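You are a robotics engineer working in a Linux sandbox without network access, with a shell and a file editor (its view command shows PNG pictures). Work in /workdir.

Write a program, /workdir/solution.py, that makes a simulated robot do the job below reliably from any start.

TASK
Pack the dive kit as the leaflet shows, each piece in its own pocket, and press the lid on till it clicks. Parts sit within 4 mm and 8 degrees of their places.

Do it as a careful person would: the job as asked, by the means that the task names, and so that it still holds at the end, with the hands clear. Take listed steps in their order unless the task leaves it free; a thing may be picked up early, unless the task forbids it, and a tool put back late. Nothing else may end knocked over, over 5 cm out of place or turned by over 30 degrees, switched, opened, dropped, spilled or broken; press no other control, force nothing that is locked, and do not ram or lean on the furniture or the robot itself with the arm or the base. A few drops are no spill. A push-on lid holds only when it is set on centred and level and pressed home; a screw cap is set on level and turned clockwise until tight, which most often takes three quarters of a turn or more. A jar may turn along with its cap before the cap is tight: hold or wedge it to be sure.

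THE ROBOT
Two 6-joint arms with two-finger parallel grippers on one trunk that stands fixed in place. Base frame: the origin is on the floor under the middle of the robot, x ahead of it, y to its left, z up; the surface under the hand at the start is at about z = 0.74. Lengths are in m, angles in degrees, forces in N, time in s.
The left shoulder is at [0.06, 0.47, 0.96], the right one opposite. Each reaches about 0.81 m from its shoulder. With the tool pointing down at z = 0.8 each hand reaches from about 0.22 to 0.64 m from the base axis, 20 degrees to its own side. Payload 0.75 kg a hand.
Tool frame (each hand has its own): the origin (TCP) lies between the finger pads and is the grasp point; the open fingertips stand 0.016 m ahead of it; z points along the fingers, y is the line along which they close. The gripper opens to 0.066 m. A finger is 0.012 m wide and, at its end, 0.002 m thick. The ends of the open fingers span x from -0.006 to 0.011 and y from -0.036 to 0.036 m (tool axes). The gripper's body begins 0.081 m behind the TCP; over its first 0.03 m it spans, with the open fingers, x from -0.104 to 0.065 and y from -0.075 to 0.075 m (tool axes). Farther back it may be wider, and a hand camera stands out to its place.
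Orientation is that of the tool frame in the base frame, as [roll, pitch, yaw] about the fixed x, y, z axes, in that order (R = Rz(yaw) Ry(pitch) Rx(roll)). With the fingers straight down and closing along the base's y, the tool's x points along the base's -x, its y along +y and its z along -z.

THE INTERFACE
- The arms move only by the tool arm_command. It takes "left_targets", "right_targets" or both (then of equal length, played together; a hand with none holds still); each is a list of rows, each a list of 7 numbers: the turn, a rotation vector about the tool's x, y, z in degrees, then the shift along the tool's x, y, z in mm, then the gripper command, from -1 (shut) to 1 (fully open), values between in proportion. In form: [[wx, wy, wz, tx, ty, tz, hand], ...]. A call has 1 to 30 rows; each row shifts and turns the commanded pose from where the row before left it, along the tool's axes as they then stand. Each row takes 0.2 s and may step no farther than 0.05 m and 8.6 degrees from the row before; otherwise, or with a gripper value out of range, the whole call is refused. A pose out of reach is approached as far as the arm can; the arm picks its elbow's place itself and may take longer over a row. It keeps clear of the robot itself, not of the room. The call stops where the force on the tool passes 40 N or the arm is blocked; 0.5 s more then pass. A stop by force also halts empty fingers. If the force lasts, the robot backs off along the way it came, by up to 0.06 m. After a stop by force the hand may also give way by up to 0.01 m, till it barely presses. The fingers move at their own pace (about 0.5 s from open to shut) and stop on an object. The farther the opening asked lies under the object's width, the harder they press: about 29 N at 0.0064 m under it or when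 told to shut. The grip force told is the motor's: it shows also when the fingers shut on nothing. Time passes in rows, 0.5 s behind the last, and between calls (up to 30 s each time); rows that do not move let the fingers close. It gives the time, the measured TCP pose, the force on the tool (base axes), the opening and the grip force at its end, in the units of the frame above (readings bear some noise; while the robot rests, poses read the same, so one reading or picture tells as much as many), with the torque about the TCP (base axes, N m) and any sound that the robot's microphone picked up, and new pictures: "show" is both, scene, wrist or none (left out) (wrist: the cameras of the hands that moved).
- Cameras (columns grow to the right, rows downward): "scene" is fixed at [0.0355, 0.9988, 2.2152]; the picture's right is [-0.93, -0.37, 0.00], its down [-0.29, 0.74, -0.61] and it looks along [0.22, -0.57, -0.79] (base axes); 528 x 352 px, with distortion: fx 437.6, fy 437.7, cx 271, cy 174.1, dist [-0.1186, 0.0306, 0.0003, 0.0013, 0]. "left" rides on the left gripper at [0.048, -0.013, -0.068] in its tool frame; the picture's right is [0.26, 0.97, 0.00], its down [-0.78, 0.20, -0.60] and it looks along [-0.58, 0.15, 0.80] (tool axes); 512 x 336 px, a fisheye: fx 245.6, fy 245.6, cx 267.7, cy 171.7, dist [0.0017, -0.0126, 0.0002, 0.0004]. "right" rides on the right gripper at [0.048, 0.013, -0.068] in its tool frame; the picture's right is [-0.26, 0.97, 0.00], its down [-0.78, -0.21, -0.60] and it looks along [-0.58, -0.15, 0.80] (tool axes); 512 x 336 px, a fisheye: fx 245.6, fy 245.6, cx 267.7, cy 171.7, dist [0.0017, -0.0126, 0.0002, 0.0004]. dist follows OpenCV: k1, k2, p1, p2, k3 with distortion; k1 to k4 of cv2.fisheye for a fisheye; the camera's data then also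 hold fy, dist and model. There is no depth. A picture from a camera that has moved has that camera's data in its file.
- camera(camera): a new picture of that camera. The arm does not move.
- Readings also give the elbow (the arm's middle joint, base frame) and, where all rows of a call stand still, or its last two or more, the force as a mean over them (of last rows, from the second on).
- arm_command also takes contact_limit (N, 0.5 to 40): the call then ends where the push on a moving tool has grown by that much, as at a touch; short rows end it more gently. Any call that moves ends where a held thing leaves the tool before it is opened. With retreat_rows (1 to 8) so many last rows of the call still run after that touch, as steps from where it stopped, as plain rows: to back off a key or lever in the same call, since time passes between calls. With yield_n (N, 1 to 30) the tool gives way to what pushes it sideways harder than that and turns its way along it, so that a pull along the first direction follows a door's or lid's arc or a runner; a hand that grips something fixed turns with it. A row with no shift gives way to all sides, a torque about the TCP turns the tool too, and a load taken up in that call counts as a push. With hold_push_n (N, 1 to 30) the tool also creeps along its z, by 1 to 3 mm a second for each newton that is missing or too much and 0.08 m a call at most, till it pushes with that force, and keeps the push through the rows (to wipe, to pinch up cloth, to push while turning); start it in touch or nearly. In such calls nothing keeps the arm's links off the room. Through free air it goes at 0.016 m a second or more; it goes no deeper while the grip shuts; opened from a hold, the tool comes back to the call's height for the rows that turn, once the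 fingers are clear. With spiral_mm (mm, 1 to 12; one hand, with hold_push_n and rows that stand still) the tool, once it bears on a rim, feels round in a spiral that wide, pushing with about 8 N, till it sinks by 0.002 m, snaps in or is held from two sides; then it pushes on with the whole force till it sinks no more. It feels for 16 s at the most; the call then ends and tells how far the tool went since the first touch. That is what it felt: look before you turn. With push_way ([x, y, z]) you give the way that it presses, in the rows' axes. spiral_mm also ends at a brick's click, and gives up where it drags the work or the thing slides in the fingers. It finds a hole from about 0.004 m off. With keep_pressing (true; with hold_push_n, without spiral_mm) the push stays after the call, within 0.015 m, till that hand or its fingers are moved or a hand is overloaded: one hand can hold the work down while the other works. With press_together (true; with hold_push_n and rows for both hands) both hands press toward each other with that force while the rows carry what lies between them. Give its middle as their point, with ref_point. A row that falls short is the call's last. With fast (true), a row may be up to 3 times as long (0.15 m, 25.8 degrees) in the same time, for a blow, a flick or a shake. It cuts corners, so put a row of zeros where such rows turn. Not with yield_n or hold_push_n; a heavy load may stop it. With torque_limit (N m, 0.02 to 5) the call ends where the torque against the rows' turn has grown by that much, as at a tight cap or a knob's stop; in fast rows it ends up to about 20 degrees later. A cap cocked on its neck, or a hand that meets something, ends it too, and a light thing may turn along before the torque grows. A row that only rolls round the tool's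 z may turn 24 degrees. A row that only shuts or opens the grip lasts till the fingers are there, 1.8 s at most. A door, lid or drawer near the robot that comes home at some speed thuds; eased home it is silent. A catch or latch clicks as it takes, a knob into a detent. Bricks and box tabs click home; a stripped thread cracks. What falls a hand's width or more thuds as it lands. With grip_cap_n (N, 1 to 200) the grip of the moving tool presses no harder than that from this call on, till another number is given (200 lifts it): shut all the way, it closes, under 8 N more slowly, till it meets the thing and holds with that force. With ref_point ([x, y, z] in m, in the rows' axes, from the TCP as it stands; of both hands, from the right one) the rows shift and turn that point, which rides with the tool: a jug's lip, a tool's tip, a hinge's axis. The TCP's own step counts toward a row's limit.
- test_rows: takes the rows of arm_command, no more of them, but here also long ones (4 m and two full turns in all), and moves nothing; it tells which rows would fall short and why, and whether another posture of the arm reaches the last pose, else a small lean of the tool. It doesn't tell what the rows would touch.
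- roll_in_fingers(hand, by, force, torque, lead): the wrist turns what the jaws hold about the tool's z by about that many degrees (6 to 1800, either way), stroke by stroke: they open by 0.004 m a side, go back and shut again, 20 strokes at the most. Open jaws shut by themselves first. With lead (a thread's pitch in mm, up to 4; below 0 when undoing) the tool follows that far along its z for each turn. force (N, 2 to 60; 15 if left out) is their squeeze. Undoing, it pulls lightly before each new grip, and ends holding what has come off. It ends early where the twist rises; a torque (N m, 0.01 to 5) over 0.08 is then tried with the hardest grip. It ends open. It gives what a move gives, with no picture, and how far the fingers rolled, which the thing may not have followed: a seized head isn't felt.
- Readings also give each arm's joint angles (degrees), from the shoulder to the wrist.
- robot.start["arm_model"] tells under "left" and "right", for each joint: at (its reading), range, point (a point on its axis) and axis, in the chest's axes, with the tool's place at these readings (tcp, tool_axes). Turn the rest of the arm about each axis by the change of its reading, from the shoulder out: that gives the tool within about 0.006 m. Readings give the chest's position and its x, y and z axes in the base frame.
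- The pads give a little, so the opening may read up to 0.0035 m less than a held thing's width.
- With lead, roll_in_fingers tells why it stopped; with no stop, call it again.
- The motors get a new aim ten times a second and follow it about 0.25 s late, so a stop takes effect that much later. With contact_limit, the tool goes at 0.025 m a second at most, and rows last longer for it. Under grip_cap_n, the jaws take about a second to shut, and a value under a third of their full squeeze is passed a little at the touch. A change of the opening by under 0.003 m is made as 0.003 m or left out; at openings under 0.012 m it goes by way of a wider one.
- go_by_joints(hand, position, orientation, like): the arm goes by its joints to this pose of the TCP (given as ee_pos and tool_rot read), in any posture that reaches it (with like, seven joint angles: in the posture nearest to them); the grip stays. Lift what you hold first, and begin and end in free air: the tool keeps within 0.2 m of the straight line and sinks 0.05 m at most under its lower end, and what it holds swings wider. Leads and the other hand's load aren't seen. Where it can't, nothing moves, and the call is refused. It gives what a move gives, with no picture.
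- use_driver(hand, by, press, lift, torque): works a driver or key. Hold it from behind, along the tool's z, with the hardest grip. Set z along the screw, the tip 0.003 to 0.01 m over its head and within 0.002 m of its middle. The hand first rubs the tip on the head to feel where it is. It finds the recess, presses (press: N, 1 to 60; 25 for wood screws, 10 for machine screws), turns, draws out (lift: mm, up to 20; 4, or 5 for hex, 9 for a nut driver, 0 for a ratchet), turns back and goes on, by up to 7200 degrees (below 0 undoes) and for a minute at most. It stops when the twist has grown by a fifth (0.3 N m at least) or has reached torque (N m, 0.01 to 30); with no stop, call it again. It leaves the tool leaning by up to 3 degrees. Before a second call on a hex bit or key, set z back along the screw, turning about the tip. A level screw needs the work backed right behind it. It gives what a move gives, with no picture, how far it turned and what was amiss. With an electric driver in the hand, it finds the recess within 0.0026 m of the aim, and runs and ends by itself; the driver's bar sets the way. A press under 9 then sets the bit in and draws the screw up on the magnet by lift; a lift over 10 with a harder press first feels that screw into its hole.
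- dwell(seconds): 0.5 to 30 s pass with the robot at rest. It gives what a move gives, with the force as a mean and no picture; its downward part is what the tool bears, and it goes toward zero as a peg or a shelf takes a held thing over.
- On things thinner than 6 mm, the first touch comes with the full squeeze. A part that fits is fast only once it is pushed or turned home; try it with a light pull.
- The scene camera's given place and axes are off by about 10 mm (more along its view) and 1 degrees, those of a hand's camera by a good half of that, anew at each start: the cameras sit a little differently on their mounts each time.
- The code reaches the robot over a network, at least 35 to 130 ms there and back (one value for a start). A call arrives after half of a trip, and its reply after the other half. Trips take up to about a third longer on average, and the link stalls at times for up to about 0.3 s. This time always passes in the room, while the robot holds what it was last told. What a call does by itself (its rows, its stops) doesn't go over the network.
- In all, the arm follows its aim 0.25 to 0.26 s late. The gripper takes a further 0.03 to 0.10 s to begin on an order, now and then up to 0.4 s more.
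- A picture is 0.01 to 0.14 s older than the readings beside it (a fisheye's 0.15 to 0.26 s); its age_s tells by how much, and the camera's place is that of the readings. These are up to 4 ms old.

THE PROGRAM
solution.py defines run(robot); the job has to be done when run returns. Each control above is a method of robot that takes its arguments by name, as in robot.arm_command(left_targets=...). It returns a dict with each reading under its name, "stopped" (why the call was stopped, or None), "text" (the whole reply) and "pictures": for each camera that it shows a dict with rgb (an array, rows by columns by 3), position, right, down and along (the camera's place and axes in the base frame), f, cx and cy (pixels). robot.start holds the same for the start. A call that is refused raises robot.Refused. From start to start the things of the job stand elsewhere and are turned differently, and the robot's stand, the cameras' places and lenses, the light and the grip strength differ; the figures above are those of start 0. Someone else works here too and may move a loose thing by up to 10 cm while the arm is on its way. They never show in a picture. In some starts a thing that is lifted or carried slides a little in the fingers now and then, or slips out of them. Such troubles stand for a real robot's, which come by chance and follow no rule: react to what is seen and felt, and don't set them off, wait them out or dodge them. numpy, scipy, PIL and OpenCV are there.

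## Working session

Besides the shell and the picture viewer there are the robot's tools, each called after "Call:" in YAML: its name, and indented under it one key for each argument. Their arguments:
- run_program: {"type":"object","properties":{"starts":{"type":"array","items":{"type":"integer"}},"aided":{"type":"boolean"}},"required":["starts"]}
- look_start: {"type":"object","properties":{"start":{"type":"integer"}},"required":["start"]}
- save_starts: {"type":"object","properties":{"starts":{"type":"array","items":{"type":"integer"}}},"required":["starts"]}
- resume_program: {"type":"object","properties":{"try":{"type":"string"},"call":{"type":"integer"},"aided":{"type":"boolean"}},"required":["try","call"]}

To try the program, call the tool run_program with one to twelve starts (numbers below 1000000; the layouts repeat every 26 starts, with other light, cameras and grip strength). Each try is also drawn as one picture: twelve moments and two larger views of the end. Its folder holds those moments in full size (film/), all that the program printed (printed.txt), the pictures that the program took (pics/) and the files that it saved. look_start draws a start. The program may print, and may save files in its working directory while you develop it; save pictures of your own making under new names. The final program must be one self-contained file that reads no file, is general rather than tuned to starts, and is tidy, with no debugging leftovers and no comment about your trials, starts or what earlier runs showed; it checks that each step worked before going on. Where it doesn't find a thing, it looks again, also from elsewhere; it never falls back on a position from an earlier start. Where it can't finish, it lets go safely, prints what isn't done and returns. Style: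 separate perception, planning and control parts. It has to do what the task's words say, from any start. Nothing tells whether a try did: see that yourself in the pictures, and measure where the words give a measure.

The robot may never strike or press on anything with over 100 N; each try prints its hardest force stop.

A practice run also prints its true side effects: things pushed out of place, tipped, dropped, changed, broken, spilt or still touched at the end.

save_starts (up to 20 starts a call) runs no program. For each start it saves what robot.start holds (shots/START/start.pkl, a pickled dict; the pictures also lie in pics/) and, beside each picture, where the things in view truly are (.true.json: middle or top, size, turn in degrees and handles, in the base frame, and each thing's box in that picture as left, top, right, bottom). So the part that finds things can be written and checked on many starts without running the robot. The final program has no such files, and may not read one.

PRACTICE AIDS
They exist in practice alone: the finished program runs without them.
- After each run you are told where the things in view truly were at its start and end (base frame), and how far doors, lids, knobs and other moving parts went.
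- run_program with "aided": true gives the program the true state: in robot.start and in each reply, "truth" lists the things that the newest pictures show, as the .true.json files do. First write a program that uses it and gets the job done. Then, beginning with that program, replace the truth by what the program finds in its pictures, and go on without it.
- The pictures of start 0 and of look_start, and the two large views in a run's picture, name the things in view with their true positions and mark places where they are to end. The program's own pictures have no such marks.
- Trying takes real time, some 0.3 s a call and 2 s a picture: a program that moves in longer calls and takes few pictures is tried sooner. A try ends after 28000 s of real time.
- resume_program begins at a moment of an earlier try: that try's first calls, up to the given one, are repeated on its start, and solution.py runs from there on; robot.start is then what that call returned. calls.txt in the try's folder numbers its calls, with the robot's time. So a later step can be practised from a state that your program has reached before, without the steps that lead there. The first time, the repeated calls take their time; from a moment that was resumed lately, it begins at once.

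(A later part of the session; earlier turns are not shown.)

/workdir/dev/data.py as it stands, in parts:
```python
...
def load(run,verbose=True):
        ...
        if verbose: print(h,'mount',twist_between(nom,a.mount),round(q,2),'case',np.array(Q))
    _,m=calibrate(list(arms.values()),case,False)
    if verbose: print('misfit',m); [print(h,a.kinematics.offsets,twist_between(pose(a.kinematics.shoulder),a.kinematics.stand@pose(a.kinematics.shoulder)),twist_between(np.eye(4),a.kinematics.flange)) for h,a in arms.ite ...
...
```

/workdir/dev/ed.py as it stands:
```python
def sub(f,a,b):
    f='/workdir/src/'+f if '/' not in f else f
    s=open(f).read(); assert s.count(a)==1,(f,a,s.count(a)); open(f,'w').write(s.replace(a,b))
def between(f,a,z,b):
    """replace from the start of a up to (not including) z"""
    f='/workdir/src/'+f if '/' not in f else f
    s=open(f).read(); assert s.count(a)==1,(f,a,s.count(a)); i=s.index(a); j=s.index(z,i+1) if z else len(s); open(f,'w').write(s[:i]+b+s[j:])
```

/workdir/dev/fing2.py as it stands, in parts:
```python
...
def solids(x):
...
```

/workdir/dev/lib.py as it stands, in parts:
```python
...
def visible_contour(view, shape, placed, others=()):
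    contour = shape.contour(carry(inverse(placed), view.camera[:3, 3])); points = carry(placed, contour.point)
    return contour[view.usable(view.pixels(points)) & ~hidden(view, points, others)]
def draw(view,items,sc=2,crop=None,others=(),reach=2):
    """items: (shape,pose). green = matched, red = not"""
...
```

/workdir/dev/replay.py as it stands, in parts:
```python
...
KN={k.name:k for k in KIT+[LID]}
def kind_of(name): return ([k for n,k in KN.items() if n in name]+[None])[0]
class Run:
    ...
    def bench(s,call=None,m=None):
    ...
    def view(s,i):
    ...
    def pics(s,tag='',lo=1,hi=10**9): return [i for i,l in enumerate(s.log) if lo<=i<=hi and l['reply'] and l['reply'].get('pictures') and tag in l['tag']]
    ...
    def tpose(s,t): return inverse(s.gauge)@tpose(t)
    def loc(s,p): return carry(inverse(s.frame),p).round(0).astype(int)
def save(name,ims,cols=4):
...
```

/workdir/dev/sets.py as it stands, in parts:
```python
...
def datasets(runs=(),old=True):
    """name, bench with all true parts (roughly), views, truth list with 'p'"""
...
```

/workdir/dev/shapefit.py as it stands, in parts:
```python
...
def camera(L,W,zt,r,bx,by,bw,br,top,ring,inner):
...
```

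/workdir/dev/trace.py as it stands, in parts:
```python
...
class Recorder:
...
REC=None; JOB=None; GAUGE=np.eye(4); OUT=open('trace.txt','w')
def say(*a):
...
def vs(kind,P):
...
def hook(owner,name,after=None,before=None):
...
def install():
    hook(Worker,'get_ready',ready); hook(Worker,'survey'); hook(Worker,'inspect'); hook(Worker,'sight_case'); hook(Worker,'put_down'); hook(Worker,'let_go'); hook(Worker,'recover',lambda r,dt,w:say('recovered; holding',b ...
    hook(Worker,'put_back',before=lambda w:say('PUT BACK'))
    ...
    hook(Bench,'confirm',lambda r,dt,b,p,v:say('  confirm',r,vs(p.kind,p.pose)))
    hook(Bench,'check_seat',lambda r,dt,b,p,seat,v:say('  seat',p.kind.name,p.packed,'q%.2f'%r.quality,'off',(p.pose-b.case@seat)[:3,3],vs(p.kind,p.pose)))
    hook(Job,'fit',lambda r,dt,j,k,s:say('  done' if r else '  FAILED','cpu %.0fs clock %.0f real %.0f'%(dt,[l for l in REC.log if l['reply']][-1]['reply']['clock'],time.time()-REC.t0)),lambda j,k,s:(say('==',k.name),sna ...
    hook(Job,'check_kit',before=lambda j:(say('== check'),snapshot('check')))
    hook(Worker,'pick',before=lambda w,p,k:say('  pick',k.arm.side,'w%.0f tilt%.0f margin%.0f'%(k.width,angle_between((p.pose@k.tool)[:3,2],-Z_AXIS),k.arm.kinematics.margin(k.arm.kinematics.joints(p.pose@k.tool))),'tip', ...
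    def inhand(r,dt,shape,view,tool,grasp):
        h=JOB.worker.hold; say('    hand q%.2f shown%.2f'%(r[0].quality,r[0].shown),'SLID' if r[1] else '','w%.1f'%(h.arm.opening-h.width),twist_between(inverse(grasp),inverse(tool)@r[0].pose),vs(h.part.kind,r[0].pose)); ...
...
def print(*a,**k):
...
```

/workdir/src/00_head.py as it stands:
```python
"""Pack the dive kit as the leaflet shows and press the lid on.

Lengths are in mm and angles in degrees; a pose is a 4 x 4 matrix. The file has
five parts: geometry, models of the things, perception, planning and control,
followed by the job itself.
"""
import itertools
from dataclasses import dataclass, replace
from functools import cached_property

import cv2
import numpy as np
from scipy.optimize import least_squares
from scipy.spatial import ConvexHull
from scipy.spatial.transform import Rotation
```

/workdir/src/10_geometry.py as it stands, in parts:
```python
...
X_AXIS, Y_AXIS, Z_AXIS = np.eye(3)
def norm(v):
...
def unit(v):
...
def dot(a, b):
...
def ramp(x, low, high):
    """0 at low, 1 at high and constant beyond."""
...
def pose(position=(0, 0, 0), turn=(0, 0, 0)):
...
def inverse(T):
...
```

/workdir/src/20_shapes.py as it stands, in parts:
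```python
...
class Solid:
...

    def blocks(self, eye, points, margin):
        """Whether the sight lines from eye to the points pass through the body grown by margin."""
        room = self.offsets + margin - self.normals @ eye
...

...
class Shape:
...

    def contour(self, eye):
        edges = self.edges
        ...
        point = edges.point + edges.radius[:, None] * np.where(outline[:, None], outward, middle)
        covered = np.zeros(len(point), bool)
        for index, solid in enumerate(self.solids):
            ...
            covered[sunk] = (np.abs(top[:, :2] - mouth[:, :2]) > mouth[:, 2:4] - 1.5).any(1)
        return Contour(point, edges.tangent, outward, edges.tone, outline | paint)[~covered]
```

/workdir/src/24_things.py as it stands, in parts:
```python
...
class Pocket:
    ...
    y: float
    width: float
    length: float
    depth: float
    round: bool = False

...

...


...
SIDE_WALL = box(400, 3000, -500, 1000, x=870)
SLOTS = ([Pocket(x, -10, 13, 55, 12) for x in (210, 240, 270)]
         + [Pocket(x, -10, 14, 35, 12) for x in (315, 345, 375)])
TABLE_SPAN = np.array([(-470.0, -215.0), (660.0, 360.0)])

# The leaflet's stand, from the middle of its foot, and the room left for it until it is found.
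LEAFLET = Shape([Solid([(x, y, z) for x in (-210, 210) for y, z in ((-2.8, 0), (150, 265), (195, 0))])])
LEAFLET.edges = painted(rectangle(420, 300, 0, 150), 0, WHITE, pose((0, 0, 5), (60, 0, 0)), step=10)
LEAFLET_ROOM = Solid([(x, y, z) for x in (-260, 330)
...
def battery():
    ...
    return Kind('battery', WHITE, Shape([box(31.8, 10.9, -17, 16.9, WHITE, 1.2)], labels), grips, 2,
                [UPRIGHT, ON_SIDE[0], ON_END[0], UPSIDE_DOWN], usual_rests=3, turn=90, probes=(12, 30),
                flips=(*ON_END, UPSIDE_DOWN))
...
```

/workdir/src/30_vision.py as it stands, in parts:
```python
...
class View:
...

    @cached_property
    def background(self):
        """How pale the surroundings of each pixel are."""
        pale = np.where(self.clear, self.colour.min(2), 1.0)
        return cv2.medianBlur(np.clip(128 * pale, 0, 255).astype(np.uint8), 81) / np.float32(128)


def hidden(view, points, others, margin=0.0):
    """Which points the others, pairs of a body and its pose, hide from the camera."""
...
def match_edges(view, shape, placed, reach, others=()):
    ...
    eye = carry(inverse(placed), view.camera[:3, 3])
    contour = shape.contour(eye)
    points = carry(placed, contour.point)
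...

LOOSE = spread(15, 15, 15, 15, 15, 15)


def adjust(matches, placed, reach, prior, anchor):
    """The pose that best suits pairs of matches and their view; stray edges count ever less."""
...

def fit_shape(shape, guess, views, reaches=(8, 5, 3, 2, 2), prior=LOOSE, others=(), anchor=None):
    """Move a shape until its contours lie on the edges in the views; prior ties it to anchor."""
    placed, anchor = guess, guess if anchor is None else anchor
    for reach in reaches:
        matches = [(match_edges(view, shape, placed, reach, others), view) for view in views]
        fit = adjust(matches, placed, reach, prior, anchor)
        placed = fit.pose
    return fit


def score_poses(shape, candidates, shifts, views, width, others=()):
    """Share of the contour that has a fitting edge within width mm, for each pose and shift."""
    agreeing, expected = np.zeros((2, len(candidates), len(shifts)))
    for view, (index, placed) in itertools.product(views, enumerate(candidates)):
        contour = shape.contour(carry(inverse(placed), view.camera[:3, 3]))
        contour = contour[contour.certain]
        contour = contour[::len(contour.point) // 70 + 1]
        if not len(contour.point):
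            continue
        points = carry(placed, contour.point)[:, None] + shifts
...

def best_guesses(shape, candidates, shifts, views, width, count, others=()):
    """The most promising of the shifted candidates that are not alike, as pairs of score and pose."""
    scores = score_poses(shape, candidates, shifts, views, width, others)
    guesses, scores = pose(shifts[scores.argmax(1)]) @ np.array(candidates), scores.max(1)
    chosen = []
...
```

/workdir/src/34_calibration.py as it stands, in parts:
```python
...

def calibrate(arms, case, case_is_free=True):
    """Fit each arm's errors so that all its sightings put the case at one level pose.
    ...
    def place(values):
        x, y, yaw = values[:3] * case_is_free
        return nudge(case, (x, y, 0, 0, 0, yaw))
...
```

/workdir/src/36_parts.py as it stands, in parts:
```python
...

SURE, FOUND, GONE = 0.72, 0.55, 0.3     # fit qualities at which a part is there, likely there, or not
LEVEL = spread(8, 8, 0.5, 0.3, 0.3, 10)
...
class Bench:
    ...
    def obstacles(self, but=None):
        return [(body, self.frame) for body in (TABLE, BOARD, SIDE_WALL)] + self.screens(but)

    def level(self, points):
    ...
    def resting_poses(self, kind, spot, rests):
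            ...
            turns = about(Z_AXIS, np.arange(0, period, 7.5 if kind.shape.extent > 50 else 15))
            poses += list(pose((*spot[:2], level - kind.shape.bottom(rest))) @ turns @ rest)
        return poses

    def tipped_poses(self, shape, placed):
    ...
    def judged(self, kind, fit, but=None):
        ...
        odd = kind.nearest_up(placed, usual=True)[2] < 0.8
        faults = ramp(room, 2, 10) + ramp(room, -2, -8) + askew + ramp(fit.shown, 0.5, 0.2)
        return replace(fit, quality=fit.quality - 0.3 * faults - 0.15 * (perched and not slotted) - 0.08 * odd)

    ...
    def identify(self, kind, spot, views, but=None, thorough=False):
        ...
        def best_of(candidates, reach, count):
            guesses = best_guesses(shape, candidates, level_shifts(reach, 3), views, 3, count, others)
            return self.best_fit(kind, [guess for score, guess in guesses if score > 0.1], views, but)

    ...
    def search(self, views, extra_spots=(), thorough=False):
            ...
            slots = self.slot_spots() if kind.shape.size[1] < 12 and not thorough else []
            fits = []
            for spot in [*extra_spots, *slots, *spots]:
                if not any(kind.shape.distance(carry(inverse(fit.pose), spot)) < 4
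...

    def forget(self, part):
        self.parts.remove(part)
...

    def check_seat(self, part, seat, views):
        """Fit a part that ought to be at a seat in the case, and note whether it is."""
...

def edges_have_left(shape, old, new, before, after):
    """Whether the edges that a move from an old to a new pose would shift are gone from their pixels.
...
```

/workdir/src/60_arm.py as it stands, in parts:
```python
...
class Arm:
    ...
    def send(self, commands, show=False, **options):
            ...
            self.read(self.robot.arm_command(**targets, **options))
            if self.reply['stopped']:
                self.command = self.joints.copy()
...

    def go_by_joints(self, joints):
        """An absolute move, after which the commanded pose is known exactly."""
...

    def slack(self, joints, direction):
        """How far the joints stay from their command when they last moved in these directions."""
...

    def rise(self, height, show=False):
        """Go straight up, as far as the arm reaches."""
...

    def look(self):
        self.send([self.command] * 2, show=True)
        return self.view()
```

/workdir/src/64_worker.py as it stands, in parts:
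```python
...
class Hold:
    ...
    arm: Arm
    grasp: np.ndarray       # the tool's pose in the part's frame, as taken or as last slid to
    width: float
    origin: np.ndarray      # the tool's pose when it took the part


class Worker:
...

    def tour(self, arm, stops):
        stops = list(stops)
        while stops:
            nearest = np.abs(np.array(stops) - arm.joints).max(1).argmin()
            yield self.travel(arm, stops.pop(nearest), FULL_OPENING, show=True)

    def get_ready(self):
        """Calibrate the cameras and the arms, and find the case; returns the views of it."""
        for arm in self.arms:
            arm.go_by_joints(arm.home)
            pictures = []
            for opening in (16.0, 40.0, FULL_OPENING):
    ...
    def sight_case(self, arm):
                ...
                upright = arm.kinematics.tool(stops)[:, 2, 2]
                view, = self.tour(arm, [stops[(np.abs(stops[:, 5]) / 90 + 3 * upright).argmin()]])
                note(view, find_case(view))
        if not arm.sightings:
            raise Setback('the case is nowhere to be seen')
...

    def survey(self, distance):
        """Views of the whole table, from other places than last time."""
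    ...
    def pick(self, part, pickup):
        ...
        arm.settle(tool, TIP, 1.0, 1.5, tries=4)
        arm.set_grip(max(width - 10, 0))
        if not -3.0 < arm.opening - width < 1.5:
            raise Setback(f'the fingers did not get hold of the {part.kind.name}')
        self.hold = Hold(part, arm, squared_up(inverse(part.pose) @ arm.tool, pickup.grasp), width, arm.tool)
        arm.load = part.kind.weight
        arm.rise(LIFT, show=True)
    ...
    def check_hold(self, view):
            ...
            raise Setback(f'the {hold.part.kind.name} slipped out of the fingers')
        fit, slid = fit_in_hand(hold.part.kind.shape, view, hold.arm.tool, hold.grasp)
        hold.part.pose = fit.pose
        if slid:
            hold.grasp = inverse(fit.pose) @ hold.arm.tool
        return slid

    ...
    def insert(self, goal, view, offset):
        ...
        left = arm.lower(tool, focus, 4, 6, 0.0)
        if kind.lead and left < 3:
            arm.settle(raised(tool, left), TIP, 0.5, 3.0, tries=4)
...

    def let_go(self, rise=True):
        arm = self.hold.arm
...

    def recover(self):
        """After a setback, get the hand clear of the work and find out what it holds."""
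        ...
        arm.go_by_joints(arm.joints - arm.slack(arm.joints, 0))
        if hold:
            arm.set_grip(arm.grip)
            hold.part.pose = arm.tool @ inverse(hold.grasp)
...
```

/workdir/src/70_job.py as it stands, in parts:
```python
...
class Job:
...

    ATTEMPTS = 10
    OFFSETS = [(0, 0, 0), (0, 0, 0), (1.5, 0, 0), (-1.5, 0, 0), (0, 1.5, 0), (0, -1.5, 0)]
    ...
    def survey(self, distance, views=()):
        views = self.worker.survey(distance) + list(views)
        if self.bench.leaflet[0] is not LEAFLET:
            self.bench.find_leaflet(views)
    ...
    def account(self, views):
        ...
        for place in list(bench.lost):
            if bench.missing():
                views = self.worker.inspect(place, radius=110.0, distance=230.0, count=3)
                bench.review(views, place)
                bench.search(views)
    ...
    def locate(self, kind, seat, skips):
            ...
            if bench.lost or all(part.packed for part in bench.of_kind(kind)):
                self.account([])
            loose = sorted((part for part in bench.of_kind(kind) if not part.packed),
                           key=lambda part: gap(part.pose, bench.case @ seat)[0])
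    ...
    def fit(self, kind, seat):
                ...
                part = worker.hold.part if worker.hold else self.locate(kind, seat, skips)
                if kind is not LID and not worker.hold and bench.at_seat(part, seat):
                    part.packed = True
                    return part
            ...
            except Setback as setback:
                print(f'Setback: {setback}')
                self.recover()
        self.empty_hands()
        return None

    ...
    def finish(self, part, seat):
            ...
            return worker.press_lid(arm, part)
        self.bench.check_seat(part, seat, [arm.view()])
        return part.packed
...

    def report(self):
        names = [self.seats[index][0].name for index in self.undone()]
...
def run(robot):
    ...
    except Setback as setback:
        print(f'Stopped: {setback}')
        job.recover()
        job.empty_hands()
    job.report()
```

```bash
cd /workdir/dev; python - <<'E'
from ed import *
between('20_shapes.py','''    @cached_property
    def murky''','    def blocks(self, eye, points, margin):\n        return np.any(','''    @cached_property
    def patched(self):
        """Whether each of the two faces at each edge bears a painted patch."""
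        edges = self.edges
        normals = np.unique(edges.left[edges.inward.any(1)], axis=0)
        return (np.stack([edges.left, edges.right]) @ normals.T > 0.99).any(-1)

''')
between('20_shapes.py','    def contour(self, eye):','        covered = np.zeros(len(point), bool)','''    def contour(self, eye, up=Z_AXIS):
        """What shows from eye. Faces of white bodies that do not look up lie in shade."""
        edges = self.edges
        sight, faces = unit(eye - edges.point), np.stack([edges.left, edges.right])
        facing = dot(faces, sight)
        shaded = (faces @ up < 0.5) & (facing > 0) & (self.solids[0].tone == WHITE)
        murky = (shaded & self.patched).any(0)
        paint = edges.inward.any(1)
        outline = ~paint & (facing[0] * facing[1] <= 0)
        brim = ~outline & edges.crisp & (shaded[0] != shaded[1])
        front = (facing.min(0) > 0.15 + 0.2 * murky) & (paint | edges.crisp)
        middle = unit(edges.left + edges.right)
        away = np.select([paint[:, None], brim[:, None]], [-edges.inward, (faces * shaded[..., None]).sum(0)], middle)
        tone = np.where(outline & shaded.any(0), SILVER, edges.tone)
        edges, sight, middle, away, tone, outline, paint, brim, murky = (
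            values[outline | brim | front]
            for values in (edges, sight, middle, away, tone, outline, paint, brim, murky))
        across = unit(np.cross(edges.tangent, sight))
        outward = across * np.sign(dot(across, away))[:, None]
        point = edges.point + edges.radius[:, None] * np.where(outline[:, None], outward, middle)
''')
sub('20_shapes.py','return Contour(point, edges.tangent, outward, edges.tone, outline | paint)[~covered]','return Contour(point, edges.tangent, outward, tone, (outline & ~murky) | paint | brim)[~covered]')
sub('30_vision.py','contour = shape.contour(eye)','contour = shape.contour(eye, placed[2, :3])')
sub('30_vision.py','shape.contour(carry(inverse(placed), view.camera[:3, 3]))','shape.contour(carry(inverse(placed), view.camera[:3, 3]), placed[2, :3])')
sub('/workdir/dev/lib.py','contour = shape.contour(carry(inverse(placed), view.camera[:3, 3]));','contour = shape.contour(carry(inverse(placed), view.camera[:3, 3]),placed[2,:3]);')
sub('30_vision.py','''width, count, others=()):
    """The most promising of the shifted candidates that are not alike, as pairs of score and pose."""
    scores = score_poses(shape, candidates, shifts, views, width, others)
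''','''width, count, others=(), allowed=True):
    """The most promising of the shifted candidates that are not alike, as pairs of score and pose."""
    scores = allowed * score_poses(shape, candidates, shifts, views, width, others)
''')
sub('36_parts.py','''            guesses = best_guesses(shape, candidates, level_shifts(reach, 3), views, 3, count, others)
''','''            shifts = level_shifts(reach, 3)
            heights = shape.bottom(candidates)[:, None] - self.level(candidates[:, None, :3, 3] + shifts)
            guesses = best_guesses(shape, candidates, shifts, views, 3, count, others, np.abs(heights - 2) < 11)
''')
sub('36_parts.py','''@ turns @ rest)
        return poses
''','''@ turns @ rest)
        return np.array(poses)
''')
E
cat > u14.py <<'E'
from sets import *
for name,B,V,T in datasets(['016_start6','016_start17','017'],False):
    R=Run(name); hi=[m['call'] for m in R.marks if m['label']=='search'][0]; B=R.bench(hi); k=KN['battery']; B.parts=[p for p in B.parts if p.kind is not k]
    for t in T:
        if kind_of(t['name']) is k and t['tilt']<20:
            P=R.tpose(t); vs=B.best_views(V,t['p']); out=[]
            for fl in (UPRIGHT,*k.flips):
                G=P@fl; f=B.fit_resting(k,G,vs); j=B.judged(k,f); out.append('%.2f n%.0f e%.0f'%(j.quality,f.support,j.evidence))
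            f=B.identify(k,t['p'],V); print(name,R.loc(t['p']),out,'| %.2f e%.0f'%(f.quality,f.evidence),angle_between(f.pose[:3,2],Z_AXIS).round(),norm(f.pose[:3,3]-t['p']).round())
    print('  empty slots',['%.2f'%B.identify(k,s,V).quality for s in B.slot_spots() if min(norm(s-t['p']) for t in T)>15])
E
python u14.py & python u11.py > /tmp/u11.txt; wait;  awk '{printf "%s | ", $0} NR%3==0{print ""}' /tmp/u11.txt
```

```text
016_start6 [347  41 -23] ['0.91 n108 e66', '0.82 n111 e58', '0.82 n111 e58', '0.84 n108 e58'] | 0.92 e67 0.0 1.0
016_start6 [358 -62 -23] ['0.88 n145 e85', '0.70 n147 e59', '0.69 n147 e58', '0.64 n145 e49'] | 0.88 e85 0.0 1.0
016_start6 [375 -10 -19] ['0.89 n104 e62', '0.74 n112 e49', '0.73 n112 e48', '0.67 n110 e41'] | 0.89 e62 0.0 1.0
  empty slots ['0.43', '0.38']
016_start17 [ 498 -185  -31] ['0.95 n207 e134', '0.67 n169 e62', '0.61 n170 e53', '0.20 n169 e-17'] | 0.95 e134 0.0 1.0
016_start17 [345 -10 -19] ['0.85 n104 e57', '0.71 n108 e44', '0.74 n108 e47', '0.69 n109 e42'] | 0.85 e58 0.0 0.0
  empty slots ['0.49', '0.34']
017 [510 140 -31] ['0.93 n150 e94', '0.79 n150 e74', '0.82 n150 e78', '0.69 n150 e58'] | 0.93 e94 0.0 2.0
017 [345 -10 -19] ['0.88 n108 e63', '0.75 n117 e52', '0.70 n116 e46', '0.66 n117 e42'] | 0.88 e63 0.0 1.0
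017 [375 -10 -19] ['0.73 n109 e47', '0.71 n117 e48', '0.63 n116 e39', '0.61 n116 e36'] | 0.72 e49 93.0 1.0
  empty slots ['0.00']
59 ref 63 housing q0.62 vetoed [(4, 56)] | 63 ref 59 housing q0.59 vetoed [(11, 36)] | 180 ref 177 charger q0.59 vetoed [(5, 14)] | 
180 ref 182 charger q0.59 vetoed [(11, 17)] | 455 ref 457 purple filter q0.69 vetoed [(6, 9)] | 829 ref 826 screw q0.64 SLID [(3, 0)] | 
1084 ref 1079 battery q0.45 vetoed [(10, 11)] | 1084 ref 1082 battery q0.45 vetoed [(2, 9)] | 1084 ref 1086 battery q0.45 vetoed [(7, 13)] | 
1086 ref 1079 battery q0.57 vetoed [(17, 14)] | 1086 ref 1082 battery q0.57 vetoed [(15, 15)] | 1086 ref 1084 battery q0.57 vetoed [(8, 16)] | 
1285 ref 1283 battery q0.33 vetoed [(4, 2)] | 96 | 549 638 battery True [(26, 6)] q0.84 [ 23.33 179.9 ] [  2.28 179.78] | 
638 549 battery False [] q0.88 [ 23.33 179.9 ] [  2.59 179.89] | 268 298 buckle True [(25, 1)] q0.91 [ 4.23 15.1 ] [0.5  0.33] | 298 268 buckle True [(24, 15)] q0.91 [ 4.23 15.1 ] [0.48 0.74] | 
271 301 buckle True [(24, 3)] q0.90 [ 4.23 15.1 ] [0.96 2.  ] | 1283 687 battery False [(0, 0)] q0.55 [ 17.82 179.96] [  0.92 179.61] | 
```

```bash
cd /workdir/dev; grep "white battery" ../alltrue.txt | grep -v "tilt   0" | cut -c1-120; sed -i 's/usual_rests=3, turn=90, probes/usual_rests=2, turn=90, probes/' ../src/24_things.py; cat > u15.py <<'E'
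from replay import *
R=Run('017'); ims=[]
for c,name in ((48,'housing'),(160,'charger'),(225,'light'),(126,'camera')):
    b=R.bench(c); p=[p for p in b.parts if p.kind.name==name][0]; V=[R.view(i) for i in R.pics('inspect',hi=c)[-2:]]
    b.remeasure(p,V); print(name,p.quality,[round(b.fit_resting(p.kind,p.pose,[v],p).quality,2) for v in V])
    ims+=[draw(v,[(p.kind.shape,p.pose)],2,170,b.screens(p)) for v in V]
save('a',ims,4)
E
python u15.py
```

```text
  white battery      [0.725, -0.412, 0.745] yaw    87.0 tilt  90 z [0.74, 0.751] size [0.032, 0.011, 0.034]
  white battery      [0.567, -0.542, 0.756] yaw   -72.0 tilt  90 z [0.74, 0.772] size [0.032, 0.011, 0.034]
  white battery      [0.481, -0.45, 0.753] yaw     1.0 tilt  90 z [0.748, 0.759] size [0.032, 0.011, 0.034]
  white battery      [0.682, -0.462, 0.745] yaw  -117.0 tilt  90 z [0.74, 0.751] size [0.032, 0.011, 0.034]
housing 0.543672662866737 [np.float64(0.75), np.float64(0.69)]
charger 0.6623374692947632 [np.float64(0.76), np.float64(0.89)]
light 0.8115292966812737 [np.float64(0.87), np.float64(0.95)]
camera 0.679456684242588 [np.float64(0.98), np.float64(0.81)]
```

View /workdir/view/a.png

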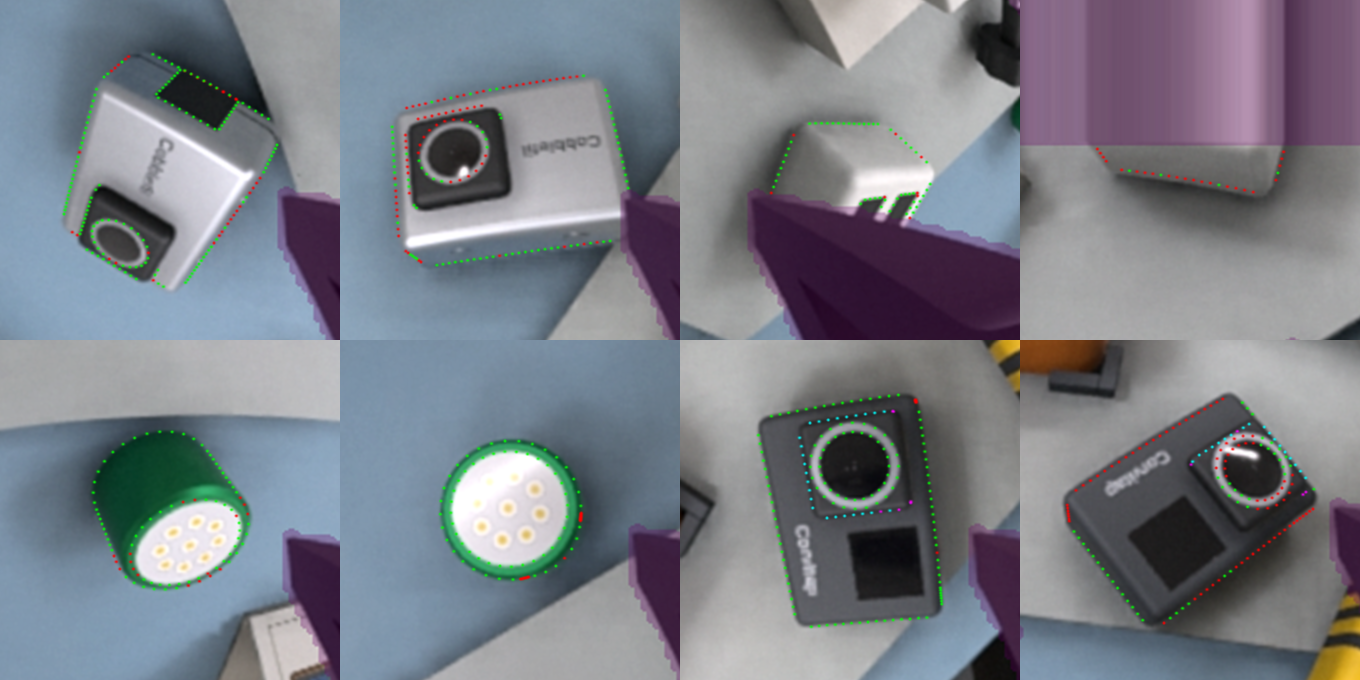

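```bash
cd /workdir/dev; python - <<'E'
from ed import *
sub('00_head.py','import itertools\n','import copy\nimport itertools\n')
between('30_vision.py','def fit_shape(','def score_poses','''def fit_shape(shape, guess, views, reaches=(8, 5, 3, 2, 2), prior=LOOSE, others=(), anchor=None):
    """Move a shape until its contours lie on the edges in the views; prior ties it to anchor.

    Of several views, each may give way a little, as the cameras' places are not known exactly.
    """
    placed, anchor = guess, guess if anchor is None else anchor
    eased = [copy.copy(view) for view in views]
    for reach in reaches:
        matches = [(match_edges(view, shape, placed, reach, others), view) for view in eased]
        fit = adjust(matches, placed, reach, prior, anchor)
        placed = fit.pose
        for (match, view), given in zip(matches, views) if len(views) > 1 and reach <= 5 else ():
            alone = adjust([(match, view)], placed, reach, SHIFT_ONLY, placed).pose
            shift = (view.camera - given.camera + placed - alone)[:3, 3]
            view.camera = pose(shift * CAMERA_PLAY / max(norm(shift), CAMERA_PLAY)) @ given.camera
    return fit


''')
sub('30_vision.py','LOOSE = spread(15, 15, 15, 15, 15, 15)\n','LOOSE = spread(15, 15, 15, 15, 15, 15)\nSHIFT_ONLY = spread(0.3, 0.3, 0.3, 0.01, 0.01, 0.01)\nCAMERA_PLAY = 0.9\n')
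E
(python u13.py 017; echo; python u14.py) & python u5.py 016_start6 016_start17 017 > /tmp/u5.txt; wait; echo; cat /tmp/u5.txt
```

```text
48 housing True 0.70 (0.55) 2.5 tilt 6/6 1s | 72 housing True 0.81 (0.83) 0.8 tilt 3/0 1s | 105 camera True 0.96 (0.95) 3.0 tilt 0/0 0s | 126 camera True 0.91 (0.68) 0.8 tilt 0/0 0s | 160 charger True 0.66 (0.58) 3.8 tilt 0/0 0s | 167 charger True 0.95 (0.90) 2.3 tilt 0/0 0s | 193 charger True 0.87 (0.86) 0.6 tilt 90/90 0s | 225 light True 0.85 (0.74) 1.4 tilt 0/0 0s | 258 buckle True 0.97 (0.93) 1.5 tilt 0/0 0s | 288 buckle True 0.93 (0.85) 3.1 tilt 0/0 0s | 324 float True 0.83 (0.81) 0.9 tilt 0/0 1s | 364 red filter True 0.93 (0.93) 0.8 tilt 0/0 0s | 385 red filter True 0.91 (0.87) 1.4 tilt 0/0 0s | 421 purple filter True 0.87 (0.86) 1.4 tilt 0/0 0s | 443 purple filter True 0.91 (0.87) 1.3 tilt 0/0 0s | 478 orange filter True 0.92 (0.92) 0.4 tilt 0/0 0s | 500 orange filter True 0.89 (0.85) 1.2 tilt 0/0 0s | 539 battery True 0.91 (0.75) 2.1 tilt 0/0 0s | 561 battery True 0.82 (0.76) 0.9 tilt 90/90 1s | 589 battery True 0.89 (0.86) 0.7 tilt 90/90 0s | 627 battery True 0.91 (0.77) 2.2 tilt 0/0 0s | 674 battery True 0.94 (0.77) 1.8 tilt 0/0 0s | 704 screw True 0.93 (0.93) 1.5 tilt 90/90 0s | 726 screw True 0.83 (0.80) 0.9 tilt 72/72 1s | 816 screw True 0.77 (0.74) 2.5 tilt 90/90 1s | 862 battery True 0.62 (0.56) 343.8 tilt 30/0 6s | 866 battery False 0.56 (0.57) 333.8 tilt 69/0 5s | 871 battery False 0.81 (0.60) 386.2 tilt 15/0 5s | 878 battery False 0.60 (0.57) 338.6 tilt 71/0 6s | 
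016_start6 [347  41 -23] ['0.93 n108 e68', '0.76 n111 e52', '0.77 n111 e52', '0.85 n108 e59'] | 0.93 e69 0.0 1.0
016_start6 [358 -62 -23] ['0.89 n145 e85', '0.63 n147 e49', '0.62 n147 e47', '0.63 n145 e48'] | 0.89 e85 0.0 1.0
016_start6 [375 -10 -19] ['0.89 n104 e62', '0.63 n108 e36', '0.62 n108 e35', '0.66 n104 e37'] | 0.90 e62 0.0 1.0
  empty slots ['0.44', '0.38']
016_start17 [ 498 -185  -31] ['0.94 n207 e133', '0.57 n169 e46', '0.52 n170 e38', '0.21 n169 e-15'] | 0.95 e134 0.0 1.0
016_start17 [345 -10 -19] ['0.87 n104 e59', '0.71 n108 e44', '0.68 n108 e41', '0.70 n109 e43'] | 0.87 e59 0.0 0.0
  empty slots ['0.49', '0.88']
017 [510 140 -31] ['0.92 n150 e93', '0.73 n150 e65', '0.74 n150 e67', '0.69 n150 e58'] | 0.93 e93 0.0 2.0
017 [345 -10 -19] ['0.91 n109 e66', '0.71 n118 e48', '0.72 n118 e50', '0.69 n117 e46'] | 0.91 e66 0.0 1.0
017 [375 -10 -19] ['0.76 n109 e51', '0.66 n117 e42', '0.58 n116 e33', '0.64 n116 e40'] | 0.77 e51 0.0 1.0
  empty slots ['0.00']

0 46s []
   screw          q0.90 [0.2 1.1 0.4] yaw 1.6 tilt 174/180 <<<<<
   lid            q0.59 [ 19.6 -22.8  -0.1] yaw 0.1 tilt 0/0 <<<<<
9 42s []
13 42s []
   battery        q0.80 [-0.5  0.3  0.9] yaw -13.0 tilt 0/90 <<<<<
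016_start6 29s ['battery']
   battery        q0.90 [-50.5 -27.2   4. ] yaw 81.9 tilt 0/0 <<<<<
016_start17 26s ['battery']
   battery        q0.88 [-31.2  84.8  16.3] yaw -0.5 tilt 0/90 <<<<<
017 29s []
```

```bash
cd /workdir/dev; python - <<'E'
from ed import *
between('36_parts.py','            fits = []\n            for spot in [*extra_spots','    def forget(self','''            wanted, fits = needed(kind) - len(self.of_kind(kind)), []
            for spot in [*extra_spots, *slots, *spots]:
                if not any(kind.shape.distance(carry(inverse(fit.pose), spot)) < 4 for fit in fits):
                    fits = self.distinct([*fits, self.identify(kind, spot, views, thorough=thorough)])
                if sum(fit.quality > SURE for fit in fits) >= wanted:
                    break
            self.parts += [Part(kind, fit.pose, quality=fit.quality) for fit in fits[:wanted]]

    def distinct(self, fits):
        """The good fits, best first, without those at the place of a better one or of a known part."""
        places, kept = [part.pose[:3, 3] for part in self.parts], []
        for fit in sorted(fits, key=lambda fit: -fit.quality):
            if fit.quality > FOUND and all(norm(place - fit.pose[:3, 3]) > 10 for place in places):
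                places.append(fit.pose[:3, 3])
                kept.append(fit)
        return kept

''')
sub('36_parts.py','SURE, FOUND, GONE = 0.72, 0.55, 0.3 ','SURE, FOUND, GONE = 0.76, 0.58, 0.3 ')
E
python u5.py -n 016_start6 016_start17 017 & python u5.py > /tmp/u5.txt; wait; cat /tmp/u5.txt
```

```text
016_start6 35s []
016_start17 31s []
017 40s []
0 45s []
   screw          q0.90 [0.2 1.1 0.4] yaw 1.6 tilt 174/180 <<<<<
   lid            q0.59 [ 19.6 -22.8  -0.1] yaw 0.1 tilt 0/0 <<<<<
9 43s []
13 41s []
   battery        q0.80 [-0.5  0.3  0.9] yaw -13.0 tilt 0/90 <<<<<
```

```bash
cd /workdir/dev; python - <<'E'
from ed import *
sub('24_things.py','''SLOTS = ([Pocket''','''SLOTS = ([Pocket''')
sub('24_things.py','''TABLE_SPAN = np.array([(-470.0, -215.0), (660.0, 360.0)])
''','''TABLE_SPAN = np.array([(-470.0, -215.0), (660.0, 360.0)])

# The room that the robot keeps about its own trunk, in the base frame.
TRUNK = box(300, 3000, 0, 2000)
''')
sub('36_parts.py','''        return [(body, self.frame) for body in (TABLE, BOARD, SIDE_WALL)] + self.screens(but)
''','''        return ([(body, self.frame) for body in (TABLE, BOARD, SIDE_WALL)] + [(TRUNK, np.eye(4))]
                + self.screens(but))
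''')
sub('36_parts.py','''        faults = ramp(room, 2, 10) + ramp(room, -2, -8) + askew + ramp(fit.shown, 0.5, 0.2)
''','''        pocketed = CASE.distance(carry(inverse(self.case), placed[:3, 3])) < 10
        faults = ramp(room, 2, 10) + ramp(room, -2, -8) + askew + ramp(fit.shown, 0.5, 0.2) * (not pocketed)
''')
between('36_parts.py','    def check_seat(self','def edges_have_left','''    def fit_at_seat(self, part, seat, views):
        """Fit a part that ought to be at a seat, a pose in the case's frame."""
        case = self.refit_case(views)
        seats = case @ seat @ part.kind.twins
        others = [(body, case if body is CASE else placed) for body, placed in self.screens(part)]
        fit = fit_shape(part.kind.shape, seats[gap(seats, part.pose)[1].argmin()], views, (6, 4, 3, 2, 2),
                        spread(1, 1, 1.5, 2, 2, 2), others)
        return replace(fit, pose=self.case @ inverse(case) @ fit.pose)

    def is_at_seat(self, kind, placed, seat):
        seats = self.case @ seat @ kind.twins
        offset = (placed - seats[0])[:3, 3]
        return (norm(offset[:2]) < 3.2 and offset[2] < 3.0 and gap(seats, placed)[1].min() < 11
                and angle_between(placed[:3, 2], Z_AXIS) < 6.5)

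    def is_plainly_seated(self, part, seat, views):
        fit = self.fit_at_seat(part, seat, views)
        return fit.quality > 0.72 and fit.shown > 0.15 and self.is_at_seat(part.kind, fit.pose, seat)

    def settle_doubt(self, part, seat, views):
        """Weigh a part's seat against other ways to lie there, and note whether it is packed."""
        fit = self.fit_at_seat(part, seat, views)
        other = self.identify(part.kind, fit.pose[:3, 3], views, part, thorough=fit.quality < 0.45)
        if other.quality > max(FOUND, fit.quality + 0.05) and other.evidence > 1.2 * fit.evidence:
            fit = other
        part.packed = fit.quality > GONE and self.is_at_seat(part.kind, fit.pose, seat)
        if not part.packed:
            part.pose = fit.pose


''')
between('60_arm.py','''            if self.reply['stopped']:''','    def go_by_joints','''            if self.reply['stopped'] or 'out of reach' in self.reply['text']:
                self.command = self.joints.copy()
                raise Setback(self.reply['stopped'] or 'a pose was out of reach')
        if np.abs(self.joints - self.command).max() > 8:
            raise Setback('the arm did not follow')

''')
sub('60_arm.py','''    def slack(self''','''    def relax(self):
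        """Command the arm to stay where it is, without pressing on anything."""
        self.go_by_joints(self.joints - self.slack(self.joints, 0))

    def slack(self''')
sub('60_arm.py','''    def rise(self''','''    def feel_for_opening(self):
        """Let a held thing that bears on a rim search its way in."""
        self.send([self.command] * 2, hold_push_n=4, spiral_mm=4, push_way=(-self.tool[2, :3]).tolist())
        self.relax()

    def rise(self''')
between('60_arm.py','''
    def look(self):''',None,'')
sub('34_calibration.py','def calibrate(arms, case, case_is_free=True):','def calibrate(arms, case):')
sub('34_calibration.py','values[:3] * case_is_free','values[:3]')
sub('64_worker.py','''    origin: np.ndarray      # the tool's pose when it took the part
''','''    view: View              # of the part in that grasp
    origin: np.ndarray      # the tool's pose when it took the part
''')
sub('64_worker.py','''    grasp: np.ndarray       # the tool's pose in the part's frame, as taken or as last slid to
    width: float
''','''    width: float
    grasp: np.ndarray       # the tool's pose in the part's frame, as taken or as last slid to
''')
between('64_worker.py','    def tour(self','    def get_ready','''    def tour(self, arm, stops):
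        """Views from those of the stops that the arm gets to."""
        stops = list(stops)
        while stops:
            nearest = np.abs(np.array(stops) - arm.joints).max(1).argmin()
            try:
                yield self.travel(arm, stops.pop(nearest), FULL_OPENING, show=True)
            except Setback as setback:
                self.recover(setback)

''')
sub('64_worker.py','''                view, = self.tour(arm, [stops[(np.abs(stops[:, 5]) / 90 + 3 * upright).argmin()]])
                note(view, find_case(view))
''','''                for view in self.tour(arm, [stops[(np.abs(stops[:, 5]) / 90 + 3 * upright).argmin()]]):
                    note(view, find_case(view))
''')
sub('64_worker.py','''        arm.set_grip(max(width - 10, 0))
''','''        arm.set_grip(max(width - 10, 0), show=True)
''')
sub('64_worker.py','''        self.hold = Hold(part, arm, squared_up(inverse(part.pose) @ arm.tool, pickup.grasp), width, arm.tool)
''','''        grasp = squared_up(inverse(part.pose) @ arm.tool, pickup.grasp)
        self.hold = Hold(part, arm, width, grasp, arm.view(), arm.tool)
''')
sub('64_worker.py','view, hold.arm.tool, hold.grasp)','view, hold.arm.tool, hold.grasp, hold.view)')
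sub('64_worker.py','''            hold.grasp = inverse(fit.pose) @ hold.arm.tool
''','''            hold.grasp, hold.view = inverse(fit.pose) @ hold.arm.tool, view
''')
between('64_worker.py','''        if kind.lead and left < 3:''','    def let_go','''        if left > 3 and abs(left - rim) < 4:
            arm.feel_for_opening()
            left = arm.lower(tool, focus, 4, 6, 0.0)
        if left > 3:
            return False
        if kind.lead:
            arm.settle(raised(tool, left), TIP, 0.5, 3.0, tries=4)
        self.hold.part.pose = goal
        return True

''')
between('64_worker.py','    def recover(self):','        if hold:\n','''    def recover(self, setback):
        print(f'Setback: {setback}')
        for _ in range(3 * (self.active is not None)):
            try:
                return self.get_clear()
            except Setback as further:
                print(f'Setback: {further}')

    def get_clear(self):
        """Get the hand clear of the work and find out what it holds."""
        arm, hold = self.active, self.hold
        arm.load = max(arm.load, 0.0)
        arm.relax()
''')
between('70_job.py','    ATTEMPTS = 10','    def survey(self','''    ATTEMPTS, SURVEYS = 10, 6
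    OFFSETS = [(0, 0, 0), (0, 0, 0), (1.5, 0, 0), (-1.5, 0, 0), (0, 1.5, 0), (0, -1.5, 0)]

    def __init__(self, robot):
        self.worker = Worker(robot)
        self.seats = [(kind, seat_in(pocket, kind)) for kind in KIT for pocket in POCKETS[kind.name]]
        self.packed = [None] * len(self.seats)
        self.surveys = 0
        self.closed = False

    @property
    def bench(self):
        return self.worker.bench

    def undone(self):
        return [index for index, part in enumerate(self.packed) if not (part and part.packed)]

    def run(self):
        views = self.worker.get_ready()
        self.bench.find_leaflet(views)
        self.survey(280.0, views)
        for _ in range(4):
            for index in self.undone():
                self.packed[index] = self.fit(*self.seats[index])
            self.check_kit()
            if not self.undone():
                self.closed = self.fit(LID, LID_SEAT) is not None
                return

''')
sub('70_job.py','''        views = self.worker.survey(distance) + list(views)
''','''        self.surveys += 1
        views = self.worker.survey(distance) + list(views)
''')
sub('70_job.py','''        if bench.missing():
            self.survey(230.0)
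''','''        if bench.missing() and self.surveys < self.SURVEYS:
            self.survey(230.0)
''')
sub('70_job.py','''                self.account([])
''','''                self.account([])
''')
sub('70_job.py','''bench.at_seat(part, seat):
''','''bench.is_at_seat(kind, part.pose, seat):
''')
sub('70_job.py','''                print(f'Setback: {setback}')
                self.recover()
        self.empty_hands()
''','''                worker.recover(setback)
            if skips > needed(kind):
                break
        self.empty_hands()
''')
between('70_job.py','''        self.bench.check_seat(part, seat, [arm.view()])''','    def report','''        return self.check_seat(part, seat, [arm.view()])

    def check_seat(self, part, seat, views):
        """Whether a part is packed; where the views leave doubt, it is looked at from elsewhere."""
        part.packed = bool(views) and self.bench.is_plainly_seated(part, seat, views)
        if not part.packed:
            self.bench.settle_doubt(part, seat, self.worker.inspect(self.bench.mouth(seat), count=3))
        return part.packed

    def check_kit(self):
        """Look over the case again, and mark what no longer sits right as loose."""
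        bench = self.bench
        views = self.worker.inspect(bench.case[:3, 3], radius=120.0, distance=190.0, count=4)
        bench.case = bench.refit_case(views)
        for part, (_, seat) in zip(self.packed, self.seats):
            if part and part.packed:
                self.check_seat(part, seat, bench.best_views(views, bench.mouth(seat), part))

    def empty_hands(self):
        for _ in range(2):
            try:
                if self.worker.hold:
                    self.worker.put_back()
            except Setback as setback:
                self.worker.recover(setback)

''')
sub('70_job.py','''        print(f'Stopped: {setback}')
        job.recover()
''','''        job.worker.recover(setback)
''')
sub('36_parts.py','''    def fit_at_seat(self''','''    def mouth(self, seat):
        """A point just over the pocket of a seat."""
        return carry(self.case, (*seat[:2, 3], 6.0))

    def fit_at_seat(self''')
t='/workdir/dev/trace.py'
sub(t,"hook(Worker,'recover',lambda r,dt,w:say(","hook(Worker,'recover',lambda r,dt,w,s:say(")
between(t,"    hook(Bench,'check_seat'","    hook(Job,'fit'","""    hook(Bench,'fit_at_seat',lambda r,dt,b,p,seat,v:say('  seat',p.kind.name,len(v),'q%.2f shown%.2f'%(r.quality,r.shown),'off',(r.pose-b.case@seat)[:3,3],vs(p.kind,r.pose)))
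    hook(Bench,'settle_doubt',lambda r,dt,b,p,seat,v:say('  doubt ->',p.packed,'%.0fs'%dt,vs(p.kind,p.pose)))
    hook(Arm,'feel_for_opening',lambda r,dt,a:say('    spiral',' | '.join(l for l in REC.log[-2]['reply']['text'].split('\\n') if 'spiral' in l or 'felt' in l or 'touch' in l or 'sank' in l)))
""")
sub(t,"def inhand(r,dt,shape,view,tool,grasp):","def inhand(r,dt,shape,view,tool,grasp,earlier):")
sub('/workdir/dev/data.py',"calibrate(list(arms.values()),case,False)","calibrate(list(arms.values()),case)")
E
cat > e11.py <<'E'


def RESUME(job):
    keep=('buckle','float','red filter','battery','screw'); seen={}
    S=[]
    for k,s in job.seats:
        seen[k.name]=seen.get(k.name,0)+1
        if k.name in keep and (seen[k.name]==1 or k.name=='screw'): S.append((k,s))
    job.seats=S[::-1]; job.packed=[None]*len(S)
    Job.OFFSETS[0]=(1.6,1.6,0)
E
cd ..; dev/build.sh dev/trace.py dev/e11.py
```

```text
(no output)
```

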